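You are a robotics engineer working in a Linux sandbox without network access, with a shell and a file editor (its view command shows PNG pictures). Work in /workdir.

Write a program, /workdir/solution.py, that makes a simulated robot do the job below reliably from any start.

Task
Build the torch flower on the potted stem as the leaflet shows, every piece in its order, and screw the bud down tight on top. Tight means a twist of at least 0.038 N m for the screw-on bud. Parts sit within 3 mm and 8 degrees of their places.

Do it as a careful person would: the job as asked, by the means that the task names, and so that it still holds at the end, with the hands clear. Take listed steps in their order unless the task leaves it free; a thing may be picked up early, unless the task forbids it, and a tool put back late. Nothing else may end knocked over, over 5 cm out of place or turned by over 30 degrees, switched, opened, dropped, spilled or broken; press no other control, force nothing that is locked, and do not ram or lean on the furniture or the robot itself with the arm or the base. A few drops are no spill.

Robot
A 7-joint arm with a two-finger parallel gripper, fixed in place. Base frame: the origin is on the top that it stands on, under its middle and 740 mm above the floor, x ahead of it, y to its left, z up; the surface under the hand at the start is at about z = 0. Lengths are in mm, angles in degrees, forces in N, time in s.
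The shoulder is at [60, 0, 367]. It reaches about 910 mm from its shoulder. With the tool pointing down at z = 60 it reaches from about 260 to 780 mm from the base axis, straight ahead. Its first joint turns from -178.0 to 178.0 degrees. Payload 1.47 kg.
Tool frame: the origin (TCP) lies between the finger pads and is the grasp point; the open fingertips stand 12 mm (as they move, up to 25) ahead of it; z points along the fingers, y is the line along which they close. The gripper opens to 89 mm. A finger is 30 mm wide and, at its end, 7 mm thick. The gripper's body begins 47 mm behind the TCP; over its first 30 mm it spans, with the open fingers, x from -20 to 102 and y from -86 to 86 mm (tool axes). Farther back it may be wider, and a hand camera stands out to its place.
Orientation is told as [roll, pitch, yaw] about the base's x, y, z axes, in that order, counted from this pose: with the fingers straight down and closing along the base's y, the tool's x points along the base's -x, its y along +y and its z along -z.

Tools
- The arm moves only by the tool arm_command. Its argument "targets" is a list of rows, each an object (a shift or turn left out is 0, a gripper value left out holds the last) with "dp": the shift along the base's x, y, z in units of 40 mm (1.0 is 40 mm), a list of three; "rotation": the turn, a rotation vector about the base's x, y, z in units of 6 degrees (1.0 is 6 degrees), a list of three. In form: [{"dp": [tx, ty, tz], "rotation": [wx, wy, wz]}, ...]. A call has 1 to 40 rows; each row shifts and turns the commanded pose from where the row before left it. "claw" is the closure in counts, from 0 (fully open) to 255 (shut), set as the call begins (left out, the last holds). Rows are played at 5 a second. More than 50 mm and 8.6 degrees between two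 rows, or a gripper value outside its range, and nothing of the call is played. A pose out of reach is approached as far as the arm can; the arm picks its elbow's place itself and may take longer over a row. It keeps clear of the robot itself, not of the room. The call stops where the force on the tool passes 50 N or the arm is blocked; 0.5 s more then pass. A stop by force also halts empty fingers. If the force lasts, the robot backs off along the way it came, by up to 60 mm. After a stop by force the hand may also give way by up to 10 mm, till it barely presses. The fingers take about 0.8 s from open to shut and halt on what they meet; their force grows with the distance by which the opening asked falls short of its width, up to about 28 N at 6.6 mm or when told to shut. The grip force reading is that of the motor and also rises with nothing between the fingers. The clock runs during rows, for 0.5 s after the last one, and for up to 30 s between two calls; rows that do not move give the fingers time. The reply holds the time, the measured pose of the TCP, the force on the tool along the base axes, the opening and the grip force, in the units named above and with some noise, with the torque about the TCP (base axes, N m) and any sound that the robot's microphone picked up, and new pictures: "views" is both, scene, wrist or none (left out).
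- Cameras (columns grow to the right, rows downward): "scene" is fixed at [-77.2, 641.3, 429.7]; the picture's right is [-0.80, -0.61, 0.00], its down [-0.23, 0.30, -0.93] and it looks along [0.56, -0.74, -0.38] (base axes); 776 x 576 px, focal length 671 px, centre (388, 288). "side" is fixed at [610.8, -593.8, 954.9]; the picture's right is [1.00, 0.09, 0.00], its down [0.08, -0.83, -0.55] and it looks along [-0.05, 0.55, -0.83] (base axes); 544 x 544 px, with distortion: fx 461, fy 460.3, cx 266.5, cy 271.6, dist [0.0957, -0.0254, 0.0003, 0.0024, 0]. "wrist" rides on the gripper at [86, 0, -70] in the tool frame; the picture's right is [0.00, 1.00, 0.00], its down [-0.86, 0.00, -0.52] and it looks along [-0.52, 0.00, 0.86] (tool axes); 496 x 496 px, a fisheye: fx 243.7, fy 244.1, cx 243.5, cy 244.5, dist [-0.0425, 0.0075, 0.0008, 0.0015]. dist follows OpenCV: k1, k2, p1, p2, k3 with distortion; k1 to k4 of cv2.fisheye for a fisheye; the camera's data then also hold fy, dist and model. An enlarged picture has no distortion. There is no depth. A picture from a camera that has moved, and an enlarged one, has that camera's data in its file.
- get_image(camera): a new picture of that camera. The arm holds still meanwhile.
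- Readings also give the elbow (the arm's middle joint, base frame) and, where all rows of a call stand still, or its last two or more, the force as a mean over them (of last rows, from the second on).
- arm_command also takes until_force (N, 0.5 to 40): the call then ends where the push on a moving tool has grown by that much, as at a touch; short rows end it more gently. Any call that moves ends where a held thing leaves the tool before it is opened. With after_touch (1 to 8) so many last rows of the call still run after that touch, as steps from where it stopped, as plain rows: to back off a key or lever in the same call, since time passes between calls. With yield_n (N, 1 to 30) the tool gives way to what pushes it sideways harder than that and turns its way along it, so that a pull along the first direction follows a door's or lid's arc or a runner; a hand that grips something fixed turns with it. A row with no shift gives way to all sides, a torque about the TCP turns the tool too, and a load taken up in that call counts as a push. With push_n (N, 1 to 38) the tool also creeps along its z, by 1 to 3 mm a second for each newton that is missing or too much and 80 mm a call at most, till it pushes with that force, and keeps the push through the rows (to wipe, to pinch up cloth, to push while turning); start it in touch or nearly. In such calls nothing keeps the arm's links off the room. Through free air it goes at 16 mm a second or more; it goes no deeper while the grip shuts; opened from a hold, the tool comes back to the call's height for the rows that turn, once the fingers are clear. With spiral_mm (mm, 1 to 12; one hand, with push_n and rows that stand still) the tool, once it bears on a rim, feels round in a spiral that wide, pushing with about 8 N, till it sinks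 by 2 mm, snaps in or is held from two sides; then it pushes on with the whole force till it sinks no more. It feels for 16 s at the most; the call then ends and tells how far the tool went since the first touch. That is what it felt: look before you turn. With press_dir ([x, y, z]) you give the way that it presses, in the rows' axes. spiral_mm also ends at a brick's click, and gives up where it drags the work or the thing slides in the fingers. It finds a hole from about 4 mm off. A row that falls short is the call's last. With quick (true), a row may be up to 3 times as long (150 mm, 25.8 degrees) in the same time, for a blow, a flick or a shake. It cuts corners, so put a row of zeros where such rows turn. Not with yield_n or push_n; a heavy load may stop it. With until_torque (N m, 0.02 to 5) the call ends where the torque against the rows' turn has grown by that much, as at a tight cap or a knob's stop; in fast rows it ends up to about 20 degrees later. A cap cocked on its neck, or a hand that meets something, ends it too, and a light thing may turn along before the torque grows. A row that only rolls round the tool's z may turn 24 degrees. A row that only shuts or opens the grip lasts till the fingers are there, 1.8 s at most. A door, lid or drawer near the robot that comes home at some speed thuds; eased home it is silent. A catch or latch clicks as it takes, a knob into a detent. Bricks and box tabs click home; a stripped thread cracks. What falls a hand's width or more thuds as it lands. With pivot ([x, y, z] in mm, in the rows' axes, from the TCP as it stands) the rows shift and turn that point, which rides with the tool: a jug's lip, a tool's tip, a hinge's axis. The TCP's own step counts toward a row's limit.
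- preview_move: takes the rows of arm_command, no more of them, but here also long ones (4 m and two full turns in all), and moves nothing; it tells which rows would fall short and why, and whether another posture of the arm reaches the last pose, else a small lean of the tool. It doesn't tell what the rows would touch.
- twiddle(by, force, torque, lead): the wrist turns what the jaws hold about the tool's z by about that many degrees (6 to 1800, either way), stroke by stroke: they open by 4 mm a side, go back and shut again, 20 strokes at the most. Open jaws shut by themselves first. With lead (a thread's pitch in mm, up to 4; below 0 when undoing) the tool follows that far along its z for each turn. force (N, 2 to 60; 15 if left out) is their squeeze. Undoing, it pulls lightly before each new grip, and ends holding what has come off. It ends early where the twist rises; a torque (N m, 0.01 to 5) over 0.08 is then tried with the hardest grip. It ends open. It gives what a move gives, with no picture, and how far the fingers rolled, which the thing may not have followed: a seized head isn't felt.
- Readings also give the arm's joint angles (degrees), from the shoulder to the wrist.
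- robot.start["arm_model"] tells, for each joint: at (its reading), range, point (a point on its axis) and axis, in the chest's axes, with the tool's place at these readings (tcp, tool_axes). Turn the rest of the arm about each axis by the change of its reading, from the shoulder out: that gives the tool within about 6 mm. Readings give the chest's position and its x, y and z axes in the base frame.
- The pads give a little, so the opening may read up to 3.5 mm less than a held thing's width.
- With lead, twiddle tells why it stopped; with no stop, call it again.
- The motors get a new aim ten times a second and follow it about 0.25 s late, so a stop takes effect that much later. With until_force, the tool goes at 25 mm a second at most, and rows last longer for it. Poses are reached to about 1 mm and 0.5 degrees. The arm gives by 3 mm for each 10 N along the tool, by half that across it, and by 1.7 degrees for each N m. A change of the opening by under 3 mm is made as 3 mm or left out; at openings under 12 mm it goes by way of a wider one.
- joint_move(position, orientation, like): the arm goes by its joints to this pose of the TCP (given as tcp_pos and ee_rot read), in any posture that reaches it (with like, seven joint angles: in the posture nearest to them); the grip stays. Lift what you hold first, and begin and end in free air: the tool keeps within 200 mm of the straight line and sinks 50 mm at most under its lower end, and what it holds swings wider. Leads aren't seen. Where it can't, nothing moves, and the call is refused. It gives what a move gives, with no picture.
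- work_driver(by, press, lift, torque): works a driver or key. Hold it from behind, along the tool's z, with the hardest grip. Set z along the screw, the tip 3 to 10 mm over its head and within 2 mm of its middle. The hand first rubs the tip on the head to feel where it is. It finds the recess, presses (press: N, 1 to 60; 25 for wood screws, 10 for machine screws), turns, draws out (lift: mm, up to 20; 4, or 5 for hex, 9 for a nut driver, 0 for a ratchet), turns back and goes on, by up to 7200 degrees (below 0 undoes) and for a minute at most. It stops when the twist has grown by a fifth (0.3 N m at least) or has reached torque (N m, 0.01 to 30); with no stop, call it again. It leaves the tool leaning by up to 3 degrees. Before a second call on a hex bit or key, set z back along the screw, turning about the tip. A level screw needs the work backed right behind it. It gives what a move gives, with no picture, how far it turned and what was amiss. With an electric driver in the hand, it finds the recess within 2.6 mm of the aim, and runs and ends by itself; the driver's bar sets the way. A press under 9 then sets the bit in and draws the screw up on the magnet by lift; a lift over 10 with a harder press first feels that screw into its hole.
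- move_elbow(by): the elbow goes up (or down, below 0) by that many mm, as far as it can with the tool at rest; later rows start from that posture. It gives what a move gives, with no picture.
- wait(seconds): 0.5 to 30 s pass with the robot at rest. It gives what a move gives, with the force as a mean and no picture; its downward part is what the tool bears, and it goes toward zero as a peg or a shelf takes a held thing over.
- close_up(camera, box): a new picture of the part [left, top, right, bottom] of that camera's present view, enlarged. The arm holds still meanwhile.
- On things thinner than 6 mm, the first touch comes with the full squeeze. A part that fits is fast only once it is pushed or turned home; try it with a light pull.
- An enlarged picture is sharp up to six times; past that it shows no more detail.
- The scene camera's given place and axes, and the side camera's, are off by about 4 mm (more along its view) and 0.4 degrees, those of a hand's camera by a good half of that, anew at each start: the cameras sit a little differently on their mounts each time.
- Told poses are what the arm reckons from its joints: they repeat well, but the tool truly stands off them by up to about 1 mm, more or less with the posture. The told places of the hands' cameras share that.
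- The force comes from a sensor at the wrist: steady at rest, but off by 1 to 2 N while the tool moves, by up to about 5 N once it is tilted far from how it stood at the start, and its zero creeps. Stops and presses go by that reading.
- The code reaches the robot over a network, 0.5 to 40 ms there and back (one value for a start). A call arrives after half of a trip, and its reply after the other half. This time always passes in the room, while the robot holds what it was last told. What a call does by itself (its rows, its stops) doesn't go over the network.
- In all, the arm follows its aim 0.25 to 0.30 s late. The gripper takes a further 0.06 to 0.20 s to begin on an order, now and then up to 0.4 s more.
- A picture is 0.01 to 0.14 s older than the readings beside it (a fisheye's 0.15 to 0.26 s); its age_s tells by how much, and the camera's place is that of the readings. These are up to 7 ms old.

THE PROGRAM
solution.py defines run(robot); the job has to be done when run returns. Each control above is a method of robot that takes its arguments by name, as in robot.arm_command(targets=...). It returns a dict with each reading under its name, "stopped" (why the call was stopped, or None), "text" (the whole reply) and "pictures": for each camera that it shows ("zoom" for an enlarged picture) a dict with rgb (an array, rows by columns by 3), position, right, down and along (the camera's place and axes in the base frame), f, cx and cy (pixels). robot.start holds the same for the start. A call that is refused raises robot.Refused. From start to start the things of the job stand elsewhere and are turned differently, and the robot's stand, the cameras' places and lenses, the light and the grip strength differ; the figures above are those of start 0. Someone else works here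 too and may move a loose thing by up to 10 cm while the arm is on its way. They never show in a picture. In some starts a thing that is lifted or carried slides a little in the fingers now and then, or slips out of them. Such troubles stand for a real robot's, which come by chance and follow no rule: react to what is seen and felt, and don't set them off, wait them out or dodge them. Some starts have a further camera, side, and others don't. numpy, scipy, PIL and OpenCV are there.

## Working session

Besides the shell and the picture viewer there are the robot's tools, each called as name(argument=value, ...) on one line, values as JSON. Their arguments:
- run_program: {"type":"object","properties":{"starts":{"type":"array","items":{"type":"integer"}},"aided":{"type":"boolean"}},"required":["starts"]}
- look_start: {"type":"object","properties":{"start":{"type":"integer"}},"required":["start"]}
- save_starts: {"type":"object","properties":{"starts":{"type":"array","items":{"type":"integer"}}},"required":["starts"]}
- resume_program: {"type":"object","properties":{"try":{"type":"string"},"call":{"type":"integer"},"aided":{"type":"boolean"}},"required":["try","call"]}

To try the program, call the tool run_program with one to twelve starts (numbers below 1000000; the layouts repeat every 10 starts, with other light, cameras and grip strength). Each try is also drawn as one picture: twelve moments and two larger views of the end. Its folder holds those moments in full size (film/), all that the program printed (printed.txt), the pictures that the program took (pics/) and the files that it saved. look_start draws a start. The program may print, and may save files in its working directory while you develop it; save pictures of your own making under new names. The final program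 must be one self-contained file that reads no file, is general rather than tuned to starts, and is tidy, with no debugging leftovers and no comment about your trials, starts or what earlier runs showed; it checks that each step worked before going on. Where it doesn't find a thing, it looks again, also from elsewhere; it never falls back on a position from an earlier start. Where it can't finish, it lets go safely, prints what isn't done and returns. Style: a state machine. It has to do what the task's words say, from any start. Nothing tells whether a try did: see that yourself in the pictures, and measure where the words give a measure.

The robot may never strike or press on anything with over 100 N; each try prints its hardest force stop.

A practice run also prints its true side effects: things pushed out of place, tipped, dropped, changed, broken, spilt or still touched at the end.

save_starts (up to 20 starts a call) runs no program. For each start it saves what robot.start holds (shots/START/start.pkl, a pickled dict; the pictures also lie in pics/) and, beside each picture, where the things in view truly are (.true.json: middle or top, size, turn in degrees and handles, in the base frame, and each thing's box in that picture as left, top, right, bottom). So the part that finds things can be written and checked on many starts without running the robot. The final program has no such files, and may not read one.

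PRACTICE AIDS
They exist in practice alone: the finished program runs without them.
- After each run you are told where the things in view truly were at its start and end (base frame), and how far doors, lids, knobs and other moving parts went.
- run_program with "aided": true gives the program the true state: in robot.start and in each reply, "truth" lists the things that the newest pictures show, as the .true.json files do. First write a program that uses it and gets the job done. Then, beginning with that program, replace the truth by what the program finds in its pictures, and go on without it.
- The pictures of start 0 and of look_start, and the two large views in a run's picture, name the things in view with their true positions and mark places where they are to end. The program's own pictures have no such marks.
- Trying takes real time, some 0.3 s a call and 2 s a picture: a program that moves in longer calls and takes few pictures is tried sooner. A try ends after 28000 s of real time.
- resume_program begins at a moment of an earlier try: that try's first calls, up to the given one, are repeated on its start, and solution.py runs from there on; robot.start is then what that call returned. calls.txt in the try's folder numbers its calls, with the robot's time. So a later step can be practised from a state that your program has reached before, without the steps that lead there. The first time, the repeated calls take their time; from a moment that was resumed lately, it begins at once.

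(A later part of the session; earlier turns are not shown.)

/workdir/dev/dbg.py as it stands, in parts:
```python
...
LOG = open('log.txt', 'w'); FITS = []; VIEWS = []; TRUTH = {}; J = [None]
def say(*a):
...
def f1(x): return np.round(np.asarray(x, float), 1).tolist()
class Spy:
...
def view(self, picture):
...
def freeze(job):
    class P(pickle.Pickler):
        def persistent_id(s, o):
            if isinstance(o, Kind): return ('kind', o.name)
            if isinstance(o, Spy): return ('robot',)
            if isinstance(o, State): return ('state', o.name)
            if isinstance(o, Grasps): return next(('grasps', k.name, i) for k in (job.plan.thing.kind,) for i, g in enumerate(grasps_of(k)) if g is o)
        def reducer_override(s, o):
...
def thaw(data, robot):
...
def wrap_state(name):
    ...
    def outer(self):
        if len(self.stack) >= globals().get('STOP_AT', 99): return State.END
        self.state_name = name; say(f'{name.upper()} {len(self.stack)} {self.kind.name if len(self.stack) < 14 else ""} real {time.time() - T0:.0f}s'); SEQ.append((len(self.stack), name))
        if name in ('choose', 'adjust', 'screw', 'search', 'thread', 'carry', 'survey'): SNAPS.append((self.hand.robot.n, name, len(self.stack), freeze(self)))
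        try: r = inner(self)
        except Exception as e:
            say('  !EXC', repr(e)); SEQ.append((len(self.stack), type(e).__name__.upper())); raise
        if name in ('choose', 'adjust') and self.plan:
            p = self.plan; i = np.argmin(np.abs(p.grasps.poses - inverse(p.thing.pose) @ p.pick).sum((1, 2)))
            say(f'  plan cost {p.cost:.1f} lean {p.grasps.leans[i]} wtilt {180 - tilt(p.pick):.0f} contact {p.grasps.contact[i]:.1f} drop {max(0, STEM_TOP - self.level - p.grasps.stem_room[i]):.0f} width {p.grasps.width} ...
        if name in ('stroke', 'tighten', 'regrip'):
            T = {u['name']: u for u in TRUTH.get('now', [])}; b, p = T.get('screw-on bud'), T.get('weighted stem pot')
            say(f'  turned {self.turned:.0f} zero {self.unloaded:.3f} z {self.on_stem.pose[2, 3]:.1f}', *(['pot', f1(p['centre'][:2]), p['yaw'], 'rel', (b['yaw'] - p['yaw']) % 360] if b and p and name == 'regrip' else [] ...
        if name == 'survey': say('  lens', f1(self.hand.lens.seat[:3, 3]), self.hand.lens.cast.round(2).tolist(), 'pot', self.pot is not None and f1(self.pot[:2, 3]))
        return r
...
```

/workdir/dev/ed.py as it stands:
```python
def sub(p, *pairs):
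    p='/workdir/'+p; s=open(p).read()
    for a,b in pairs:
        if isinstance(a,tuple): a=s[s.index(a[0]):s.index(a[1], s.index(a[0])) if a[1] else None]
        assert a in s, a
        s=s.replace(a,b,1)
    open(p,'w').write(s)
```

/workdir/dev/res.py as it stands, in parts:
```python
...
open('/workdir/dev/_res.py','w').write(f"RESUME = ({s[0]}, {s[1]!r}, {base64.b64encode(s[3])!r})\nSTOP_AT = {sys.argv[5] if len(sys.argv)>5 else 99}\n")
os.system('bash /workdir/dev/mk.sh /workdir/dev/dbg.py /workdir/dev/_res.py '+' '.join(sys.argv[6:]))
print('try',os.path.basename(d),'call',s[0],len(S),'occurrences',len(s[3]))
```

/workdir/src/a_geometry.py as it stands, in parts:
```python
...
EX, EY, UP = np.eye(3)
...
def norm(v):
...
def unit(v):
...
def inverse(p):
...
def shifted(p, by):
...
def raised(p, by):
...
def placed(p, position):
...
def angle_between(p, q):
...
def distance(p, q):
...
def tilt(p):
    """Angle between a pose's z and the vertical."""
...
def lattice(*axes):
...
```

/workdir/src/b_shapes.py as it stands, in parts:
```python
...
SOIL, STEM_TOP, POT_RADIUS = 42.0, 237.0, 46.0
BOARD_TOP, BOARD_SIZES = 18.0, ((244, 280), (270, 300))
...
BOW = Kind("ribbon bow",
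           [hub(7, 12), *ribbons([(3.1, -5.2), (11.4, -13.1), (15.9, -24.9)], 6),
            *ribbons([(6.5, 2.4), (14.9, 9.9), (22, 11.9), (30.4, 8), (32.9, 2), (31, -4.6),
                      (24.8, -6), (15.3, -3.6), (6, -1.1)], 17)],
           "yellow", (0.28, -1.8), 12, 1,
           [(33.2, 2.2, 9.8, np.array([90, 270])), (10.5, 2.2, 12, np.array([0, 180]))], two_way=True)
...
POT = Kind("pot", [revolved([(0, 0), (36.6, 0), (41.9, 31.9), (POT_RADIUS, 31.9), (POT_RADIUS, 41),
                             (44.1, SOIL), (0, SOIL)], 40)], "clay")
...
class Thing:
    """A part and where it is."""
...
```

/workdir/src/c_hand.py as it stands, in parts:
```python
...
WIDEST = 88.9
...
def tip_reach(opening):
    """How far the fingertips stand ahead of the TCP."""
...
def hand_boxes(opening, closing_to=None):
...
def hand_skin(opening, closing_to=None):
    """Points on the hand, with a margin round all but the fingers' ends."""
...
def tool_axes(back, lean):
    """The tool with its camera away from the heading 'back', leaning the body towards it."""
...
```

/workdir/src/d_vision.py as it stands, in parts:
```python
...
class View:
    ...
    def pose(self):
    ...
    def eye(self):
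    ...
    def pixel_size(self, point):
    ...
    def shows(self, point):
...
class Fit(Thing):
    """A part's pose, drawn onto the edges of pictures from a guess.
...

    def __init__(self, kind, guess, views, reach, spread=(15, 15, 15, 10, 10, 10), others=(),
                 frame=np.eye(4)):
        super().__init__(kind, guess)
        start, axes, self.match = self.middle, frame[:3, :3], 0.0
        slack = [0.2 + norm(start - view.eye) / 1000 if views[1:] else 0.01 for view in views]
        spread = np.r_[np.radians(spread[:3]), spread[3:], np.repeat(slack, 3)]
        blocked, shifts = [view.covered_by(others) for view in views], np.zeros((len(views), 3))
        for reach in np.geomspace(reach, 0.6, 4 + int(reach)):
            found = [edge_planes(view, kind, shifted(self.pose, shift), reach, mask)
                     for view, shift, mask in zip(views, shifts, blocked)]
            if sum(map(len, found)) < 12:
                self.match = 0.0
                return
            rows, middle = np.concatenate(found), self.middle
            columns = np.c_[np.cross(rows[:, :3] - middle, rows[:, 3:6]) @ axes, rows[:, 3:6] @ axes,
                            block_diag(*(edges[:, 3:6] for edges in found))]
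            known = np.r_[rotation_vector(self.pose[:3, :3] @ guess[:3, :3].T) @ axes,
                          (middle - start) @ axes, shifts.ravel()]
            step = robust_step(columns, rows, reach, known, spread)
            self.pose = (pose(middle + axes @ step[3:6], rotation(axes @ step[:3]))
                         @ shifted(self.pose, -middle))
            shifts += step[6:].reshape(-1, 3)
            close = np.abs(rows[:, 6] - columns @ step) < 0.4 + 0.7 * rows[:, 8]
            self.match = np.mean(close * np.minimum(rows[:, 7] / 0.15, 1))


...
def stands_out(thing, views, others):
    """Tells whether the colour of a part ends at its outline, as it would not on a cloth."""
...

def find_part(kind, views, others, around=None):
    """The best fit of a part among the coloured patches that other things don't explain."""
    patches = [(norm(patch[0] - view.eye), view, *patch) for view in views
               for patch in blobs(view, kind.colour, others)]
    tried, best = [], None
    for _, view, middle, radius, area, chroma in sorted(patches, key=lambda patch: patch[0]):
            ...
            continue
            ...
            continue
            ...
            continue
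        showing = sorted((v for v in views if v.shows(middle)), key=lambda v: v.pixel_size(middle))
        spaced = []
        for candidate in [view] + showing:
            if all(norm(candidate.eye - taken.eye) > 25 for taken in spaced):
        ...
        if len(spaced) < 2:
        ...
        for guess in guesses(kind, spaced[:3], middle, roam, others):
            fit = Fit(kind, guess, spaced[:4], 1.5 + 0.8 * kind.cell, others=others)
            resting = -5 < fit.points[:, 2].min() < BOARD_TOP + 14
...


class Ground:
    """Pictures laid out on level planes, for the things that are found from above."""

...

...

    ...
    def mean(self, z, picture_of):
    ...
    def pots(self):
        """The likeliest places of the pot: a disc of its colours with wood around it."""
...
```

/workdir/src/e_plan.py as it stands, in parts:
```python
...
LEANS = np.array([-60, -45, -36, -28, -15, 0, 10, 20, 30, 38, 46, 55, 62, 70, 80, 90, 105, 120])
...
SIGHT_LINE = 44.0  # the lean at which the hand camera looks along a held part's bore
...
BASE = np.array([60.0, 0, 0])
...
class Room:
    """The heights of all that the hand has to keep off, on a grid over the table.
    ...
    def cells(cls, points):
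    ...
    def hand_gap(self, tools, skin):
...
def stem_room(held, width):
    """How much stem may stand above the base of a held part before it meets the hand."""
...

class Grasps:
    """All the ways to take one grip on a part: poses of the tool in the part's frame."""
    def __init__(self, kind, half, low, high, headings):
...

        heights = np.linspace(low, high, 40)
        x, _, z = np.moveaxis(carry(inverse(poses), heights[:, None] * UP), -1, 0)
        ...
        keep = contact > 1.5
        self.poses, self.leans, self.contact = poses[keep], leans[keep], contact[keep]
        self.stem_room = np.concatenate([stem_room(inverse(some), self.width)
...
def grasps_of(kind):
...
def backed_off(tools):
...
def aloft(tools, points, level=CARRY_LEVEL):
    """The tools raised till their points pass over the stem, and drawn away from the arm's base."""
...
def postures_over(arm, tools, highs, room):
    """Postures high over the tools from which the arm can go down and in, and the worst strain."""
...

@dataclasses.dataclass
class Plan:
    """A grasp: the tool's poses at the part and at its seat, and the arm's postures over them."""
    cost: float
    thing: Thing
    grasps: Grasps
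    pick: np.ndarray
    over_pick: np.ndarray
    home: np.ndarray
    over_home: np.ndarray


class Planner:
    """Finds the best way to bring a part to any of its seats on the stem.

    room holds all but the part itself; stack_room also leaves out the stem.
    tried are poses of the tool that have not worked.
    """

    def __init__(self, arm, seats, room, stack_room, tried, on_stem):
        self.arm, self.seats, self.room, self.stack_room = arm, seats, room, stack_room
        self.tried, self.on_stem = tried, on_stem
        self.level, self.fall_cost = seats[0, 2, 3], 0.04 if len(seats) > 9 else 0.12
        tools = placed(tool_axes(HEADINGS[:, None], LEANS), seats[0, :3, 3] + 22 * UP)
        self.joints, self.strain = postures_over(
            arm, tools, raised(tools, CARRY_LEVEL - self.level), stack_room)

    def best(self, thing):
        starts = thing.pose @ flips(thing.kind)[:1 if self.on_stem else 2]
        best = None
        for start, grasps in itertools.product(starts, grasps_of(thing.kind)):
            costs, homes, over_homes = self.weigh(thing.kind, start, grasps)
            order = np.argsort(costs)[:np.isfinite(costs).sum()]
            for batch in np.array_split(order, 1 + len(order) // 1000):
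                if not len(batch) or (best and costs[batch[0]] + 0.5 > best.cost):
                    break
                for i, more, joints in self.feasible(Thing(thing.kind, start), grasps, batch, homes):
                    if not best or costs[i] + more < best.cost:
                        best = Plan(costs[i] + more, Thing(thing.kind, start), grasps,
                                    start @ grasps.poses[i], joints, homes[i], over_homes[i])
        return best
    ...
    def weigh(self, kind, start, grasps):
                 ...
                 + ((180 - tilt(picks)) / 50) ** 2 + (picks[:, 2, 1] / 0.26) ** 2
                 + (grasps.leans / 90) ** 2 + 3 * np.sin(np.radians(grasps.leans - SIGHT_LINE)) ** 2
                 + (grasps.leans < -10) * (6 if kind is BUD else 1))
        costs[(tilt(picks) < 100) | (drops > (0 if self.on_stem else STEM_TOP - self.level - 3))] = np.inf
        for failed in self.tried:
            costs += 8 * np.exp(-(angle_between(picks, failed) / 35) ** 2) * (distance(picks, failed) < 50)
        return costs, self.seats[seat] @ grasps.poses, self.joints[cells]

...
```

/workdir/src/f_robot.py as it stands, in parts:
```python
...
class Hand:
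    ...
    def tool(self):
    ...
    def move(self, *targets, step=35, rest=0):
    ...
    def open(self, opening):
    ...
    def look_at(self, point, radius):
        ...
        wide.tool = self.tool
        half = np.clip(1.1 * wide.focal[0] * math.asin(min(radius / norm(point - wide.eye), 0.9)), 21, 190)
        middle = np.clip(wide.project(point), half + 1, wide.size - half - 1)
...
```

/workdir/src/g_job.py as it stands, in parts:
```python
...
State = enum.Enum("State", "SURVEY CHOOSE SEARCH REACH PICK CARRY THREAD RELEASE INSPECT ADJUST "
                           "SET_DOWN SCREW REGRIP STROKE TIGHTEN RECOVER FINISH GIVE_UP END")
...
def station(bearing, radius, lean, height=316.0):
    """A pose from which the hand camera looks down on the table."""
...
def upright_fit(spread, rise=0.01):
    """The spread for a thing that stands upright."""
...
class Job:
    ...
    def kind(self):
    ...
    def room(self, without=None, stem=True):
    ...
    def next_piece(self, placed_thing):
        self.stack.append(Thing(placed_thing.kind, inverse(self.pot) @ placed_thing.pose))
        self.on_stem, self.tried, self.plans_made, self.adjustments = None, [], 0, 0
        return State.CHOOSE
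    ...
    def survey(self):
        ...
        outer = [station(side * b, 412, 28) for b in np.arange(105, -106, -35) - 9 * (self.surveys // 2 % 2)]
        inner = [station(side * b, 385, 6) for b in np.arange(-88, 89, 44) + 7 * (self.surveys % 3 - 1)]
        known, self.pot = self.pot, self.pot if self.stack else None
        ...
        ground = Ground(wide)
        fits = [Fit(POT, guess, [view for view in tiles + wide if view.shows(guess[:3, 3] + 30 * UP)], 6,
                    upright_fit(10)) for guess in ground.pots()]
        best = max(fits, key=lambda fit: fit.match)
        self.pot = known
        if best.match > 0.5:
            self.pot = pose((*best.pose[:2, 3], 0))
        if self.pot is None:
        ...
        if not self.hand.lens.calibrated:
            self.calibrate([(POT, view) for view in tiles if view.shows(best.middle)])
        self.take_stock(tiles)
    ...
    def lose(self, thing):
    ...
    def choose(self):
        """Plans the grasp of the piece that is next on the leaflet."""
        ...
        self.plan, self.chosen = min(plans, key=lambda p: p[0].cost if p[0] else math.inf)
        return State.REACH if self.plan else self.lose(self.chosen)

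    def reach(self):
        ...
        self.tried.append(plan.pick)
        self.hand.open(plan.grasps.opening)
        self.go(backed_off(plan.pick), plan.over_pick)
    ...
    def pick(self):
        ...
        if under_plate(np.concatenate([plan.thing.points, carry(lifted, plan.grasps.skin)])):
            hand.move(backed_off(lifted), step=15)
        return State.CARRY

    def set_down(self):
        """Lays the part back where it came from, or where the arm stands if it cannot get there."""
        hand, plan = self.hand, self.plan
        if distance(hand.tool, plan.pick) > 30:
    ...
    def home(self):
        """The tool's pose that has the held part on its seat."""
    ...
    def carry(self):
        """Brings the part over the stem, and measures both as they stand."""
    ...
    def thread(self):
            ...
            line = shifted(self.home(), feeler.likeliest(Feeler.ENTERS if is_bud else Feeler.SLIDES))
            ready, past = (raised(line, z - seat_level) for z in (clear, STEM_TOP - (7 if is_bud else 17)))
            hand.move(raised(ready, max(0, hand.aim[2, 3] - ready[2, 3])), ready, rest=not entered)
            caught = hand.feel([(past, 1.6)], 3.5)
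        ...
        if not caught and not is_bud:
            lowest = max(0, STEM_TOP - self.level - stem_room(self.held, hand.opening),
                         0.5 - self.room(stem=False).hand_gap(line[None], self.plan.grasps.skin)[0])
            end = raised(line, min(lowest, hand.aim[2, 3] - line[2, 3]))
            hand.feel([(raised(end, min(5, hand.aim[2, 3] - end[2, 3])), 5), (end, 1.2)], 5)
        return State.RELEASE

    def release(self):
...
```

```bash
cd /workdir && cat > /tmp/e.py <<'EOF'
exec(open('dev/ed.py').read())
sub('src/d_vision.py',
 (('            fit = Fit(kind, guess, spaced[:4], 1.5', 'class Ground'), '''            stands = tilt(guess) < 1
            fit = Fit(kind, guess, spaced[:4], 1.5 + 0.8 * kind.cell,
                      (0.5, 0.5, 15, 10, 10, 10) if stands else (15, 15, 15, 10, 10, 10), others)
            resting = -5 < fit.points[:, 2].min() < BOARD_TOP + 14
            merit = fit.match + 0.05 * (tilt(fit.pose) < 3)
            if resting and merit > enough and stands_out(fit, spaced[:4], others):
                best, enough = fit, merit
            if enough > 0.95:
                return best
    return best


'''),
 ('tried, best = [], None', 'tried, best, enough = [], None, 0.6'),
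 ('def __init__(self, kind, guess, views, reach, spread=(15, 15, 15, 10, 10, 10), others=(),\n                 frame=np.eye(4)):', 'def __init__(self, kind, guess, views, reach, spread, others=(), frame=np.eye(4)):'))
sub('src/f_robot.py', (', 0.9)), 21, 190)', ', 0.9)), 21, 150)'))
sub('src/e_plan.py',
 (('class Grasps:', '        heights = np.linspace(low, high, 40)'), '''class Jaws:
    """The hand as it closes on a thing of some width."""

    def __init__(self, width):
        self.width, self.opening = width, width + (9 if width < 20 else 12)
        self.skin = hand_skin(self.opening, width)


def hand_front(boxes):
    """How far the hand reaches ahead of the TCP, for each millimetre across the tool."""
    front = np.full((301, 301), -999.0)
    for (x0, y0, _), (x1, y1, z) in boxes:
        patch = front[math.floor(x0) + 149:math.ceil(x1) + 152, math.ceil(y0) + 150:math.floor(y1) + 151]
        np.maximum(patch, z, out=patch)
    return front


class Grasps(Jaws):
    """All the ways to take one grip on a part: poses of the tool in the part's frame.

    For each: its lean, the length along which the pads bear, how nearly the hand brushes
    the rest of the part (0 to 1), and how much stem may stand above the part.
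    """

    def __init__(self, kind, half, low, high, headings):
        super().__init__(2 * half)
        middle, tip = (low + high) / 2 * UP, tip_reach(self.width)
        stiff = kind.points[kind.points[:, 1] > (-7.5 if kind is BOW else -np.inf)]
        root = 7 * unit(stiff * (1, 1, 0)) + 2.5 * UP
        solid = np.concatenate([root + share * (stiff - root) for share in (0.4, 0.7, 1)])
        solid = solid[np.unique(np.round(solid / 1.7), axis=0, return_index=True)[1]]
        fronts = (hand_front(hand_boxes(self.opening, self.width + 1 + 2 * kind.soft)),
                  hand_front(hand_boxes(self.opening) + [[-2.5], [2.5]]))

        found = []
        for lean, across in itertools.product(LEANS, (-19, -15, -11, -6, 0, 6, 11, 15, 19)):
            axes = tool_axes(headings, lean)
            local = carry(inverse(axes), solid - middle) + (across, 0, 0)
            x, y = np.moveaxis(np.round(local[..., :2]).astype(int) + 150, -1, 0)
            deepest, roomy = ((front[x, y] - local[..., 2]).max(1) + 0.3 for front in fronts)
            for along in tip - np.array([-6, -3, -0.5, 1.5, 3.5, 6, 9, 14]):
                for k in np.flatnonzero(deepest < along + 2.5):
                    depth = max(along, deepest[k])
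                    found.append((axes[k], (across, 0, depth), lean, min(max(roomy[k] - depth, 0) / 6, 1)))
        axes, spots, leans, brushes = (np.array(column) for column in zip(*found))
        poses = pose(middle) @ axes @ pose(-spots)

'''),
 ('self.poses, self.leans, self.contact = poses[keep], leans[keep], contact[keep]', 'self.poses, self.leans, self.contact, self.brushes = (a[keep] for a in (poses, leans, contact, brushes))'),
 ('''                 + (grasps.leans / 90) ** 2 + 3 * np.sin(np.radians(grasps.leans - SIGHT_LINE)) ** 2
                 + (grasps.leans < -10)''', '''                 + (9 if kind.soft else 3) * np.sin(np.radians(grasps.leans - SIGHT_LINE)) ** 2
                 + (grasps.leans / 90) ** 2 + 2 * grasps.brushes + (grasps.leans < -10)'''),
 ('''        for failed in self.tried:
            costs += 8 * np.exp(-(angle_between(picks, failed) / 35) ** 2) * (distance(picks, failed) < 50)
        return costs,''', '''        return costs + likeness(picks, self.tried),'''),
 ('''@dataclasses.dataclass
class Plan:
    """A grasp: the tool's poses at the part and at its seat, and the arm's postures over them."""
    cost: float
    thing: Thing
    grasps: Grasps
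''', '''def likeness(picks, tried):
    """A cost for poses that are like some which have not worked."""
    return sum(8 * np.exp(-(angle_between(picks, failed) / 35) ** 2) * (distance(picks, failed) < 50)
               for failed in tried)


@dataclasses.dataclass
class Plan:
    """A grasp: the tool's poses at the part and where it goes, and the arm's postures over them."""
    cost: float
    thing: Thing
    jaws: Jaws
'''),
 ('''    over_home: np.ndarray
''', '''    over_home: np.ndarray
    to_stem: bool = True


def plan_aside(arm, room, thing, tried):
    """A pinch from above that takes a hemmed-in part to a free place on the table, or None."""
    points = thing.points
    shifts = lattice(np.arange(-200, 201, 10), np.arange(-200, 201, 10), [-points[:, 2].min()])
    free = cv2.distanceTransform(np.uint8(room.near == 0), cv2.DIST_L2, 5) * Room.CELL
    merit = np.minimum(free[room.cells(thing.middle + shifts)], thing.kind.extent + 55) - 0.1 * norm(shifts)
    shift = shifts[np.argmax(merit - 99 * (abs(norm(thing.middle + shifts - BASE) - 460) > 190))]
    plans = []
    for axes in tool_axes(np.arange(0, 360, 5), 0):
        local = carry(inverse(placed(axes, thing.middle)), points)
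        local = local[abs(local[:, 0]) < 15]
        low, high = local[:, 1].min(), local[:, 1].max()
        one, other = (local[abs(local[:, 1] - end) < 1.5] for end in (low, high))
        skew = norm(one[:, None, ::2] - other[:, ::2]).min()
        if high - low > WIDEST - 13 or skew > 4:
            continue
        jaws = Jaws(high - low)
        middle = (one.mean(0) + other.mean(0)) / 2 + (0, 0, 14 - tip_reach(jaws.width))
        deepest = placed(axes, thing.middle) @ pose(middle)
        short = max(0, 1.5 - room.hand_gap(deepest[None], jaws.skin)[0])
        tools = shifted(raised(deepest, short), [0 * shift, shift])
        joints, strain = postures_over(arm, tools, aloft(backed_off(tools), jaws.skin), room)
        cost = strain.sum() + skew + short + likeness(tools[0], tried)
        if short < 10 and cost < np.inf:
            plans.append(Plan(cost, thing, jaws, tools[0], joints[0], tools[1], joints[1], False))
    return min(plans, key=lambda plan: plan.cost, default=None)
'''))
s=open('src/g_job.py').read().replace('plan.grasps.','plan.jaws.'); open('src/g_job.py','w').write(s)
sub('src/g_job.py',
 ('inner = [station(side * b, 385, 6) for b in np.arange(-88, 89, 44) + 7 * (self.surveys % 3 - 1)]', 'inner = [station(side * b, 360, -8) for b in np.arange(-88, 89, 35) + 7 * (self.surveys % 3 - 1)]'),
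 ('''        fits = [Fit(POT, guess, [view for view in tiles + wide if view.shows(guess[:3, 3] + 30 * UP)], 6,
                    upright_fit(10)) for guess in ground.pots()]''', '''        fits = [Fit(POT, guess, closest(tiles + wide, guess[:3, 3] + 30 * UP)[:8], 6, upright_fit(10))
                for guess in ground.pots()]'''),
 ('if best.match > 0.5:\n            self.pot', 'if best.match > 0.3:\n            self.pot'),
 ('[(POT, view) for view in tiles if view.shows(best.middle)]', '[(POT, view) for view in closest(tiles, best.middle)[:8]]'),
 ('''        return State.REACH if self.plan else self.lose(self.chosen)''', '''        if not self.plan:
            self.plan = plan_aside(self.hand.arm, self.room(self.chosen), self.chosen, self.tried)
        return State.REACH if self.plan else self.lose(self.chosen)'''),
 ('''            hand.move(backed_off(lifted), step=15)
        return State.CARRY''', '''            hand.move(backed_off(lifted), step=15)
        if plan.to_stem:
            return State.CARRY
        plan.thing = Thing(self.kind, plan.home @ self.held)
        plan.pick, plan.over_pick = plan.home, plan.over_home
        return State.SET_DOWN'''),
 ('self.on_stem, self.tried, self.plans_made, self.adjustments = None, [], 0, 0', 'self.on_stem, self.last_seen, self.tried, self.plans_made, self.adjustments = None, None, [], 0, 0'),
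 ('''            ready, past = (raised(line, z - seat_level) for z in (clear, STEM_TOP - (7 if is_bud else 17)))
''', '''            lowest = max(0, STEM_TOP - self.level - stem_room(self.held, hand.opening),
                         0.5 - self.room(stem=False).hand_gap(line[None], self.plan.jaws.skin)[0])
            ready = raised(line, clear - seat_level)
            past = raised(line, -2 if is_bud else np.clip(seat_level + lowest - STEM_TOP, -17, -6)
                          + STEM_TOP - seat_level)
'''),
 ('''            lowest = max(0, STEM_TOP - self.level - stem_room(self.held, hand.opening),
                         0.5 - self.room(stem=False).hand_gap(line[None], self.plan.jaws.skin)[0])
            end =''', '''            end ='''),
)
sub('src/d_vision.py',
 ('''        showing = sorted((v for v in views if v.shows(middle)), key=lambda v: v.pixel_size(middle))
        spaced = []
        for candidate in [view] + showing:''', '''        spaced = []
        for candidate in [view] + closest(views, middle):'''),
 ('''def find_part(''', '''def closest(views, point):
    """The views that show a point, the sharpest first."""
    return sorted((view for view in views if view.shows(point)), key=lambda view: view.pixel_size(point))


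def find_part('''))
s=open('dev/dbg.py').read()
s=s.replace("if isinstance(o, Grasps): return next(('grasps', k.name, i) for k in (job.plan.thing.kind,) for i, g in enumerate(grasps_of(k)) if g is o)","if isinstance(o, Grasps): return next(('grasps', k.name, i) for k in (job.plan.thing.kind,) for i, g in enumerate(grasps_of(k)) if g is o)")
s=s.replace("if name in ('choose', 'adjust') and self.plan:","if name == 'choose' and self.plan and not self.plan.to_stem: say('  ASIDE', self.plan.cost, self.plan.jaws.width, f1(self.plan.pick[:3, 3]), f1(self.plan.home[:3, 3]))\n        elif name in ('choose', 'adjust') and self.plan and r is not State.SEARCH and self.plan.to_stem:")
s=s.replace("p.grasps.","p.jaws.").replace("width {p.jaws.width}","brush {p.jaws.brushes[i]:.1f} width {p.jaws.width}")
open('dev/dbg.py','w').write(s)
EOF
python /tmp/e.py; cat > dev/t34.py <<'EOF'
# offline: thaw a snapshot and plan.  usage: run nstack [occurrence]
exec(open('/workdir/dev/lib.py').read())
import os; os.chdir('/tmp'); exec(open('/workdir/dev/dbg.py').read()); LOG=sys.stdout; T0=time.time()
d=sorted(glob.glob(f'/workdir/runs/{sys.argv[1]}*'))[-1]
class R: n=0
for n in sys.argv[2].split(','):
    S=[s for s in pickle.load(open(d+'/snaps.pkl','rb')) if s[1]=='choose' and s[2]==int(n)]
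    job=J[0]=thaw(S[int(sys.argv[3]) if len(sys.argv)>3 else 0][3],R()); job.hand.robot=Spy.__new__(Spy); job.hand.robot.n=0; job.plan=None
    print(job.choose())
EOF
python dev/t34.py 026_start40 13,12,2,7,6 2>&1 | cut -c1-150
```

```text
CHOOSE 13 screw-on bud real 1s
State.SEARCH
CHOOSE 12 narrow petal cup real 5s
  plan cost 4.6 lean 38 wtilt 37 contact 11.0 drop 0 brush 0.0 width 40 pick [541.5, -342.4, 33.2]
State.REACH
CHOOSE 2 leaf pair real 6s
  plan cost 7.3 lean 62 wtilt 35 contact 5.9 drop 0 brush 0.0 width 16 pick [431.2, 266.6, 41.4]
State.REACH
CHOOSE 7 large whorl real 7s
  plan cost 7.1 lean 38 wtilt 38 contact 5.8 drop 0 brush 0.8 width 16 pick [812.4, -237.0, 52.6]
State.REACH
CHOOSE 6 calyx real 10s
  plan cost 13.8 lean 38 wtilt 38 contact 2.2 drop 0 brush 1.0 width 16 pick [335.1, 306.2, 52.0]
State.REACH
```

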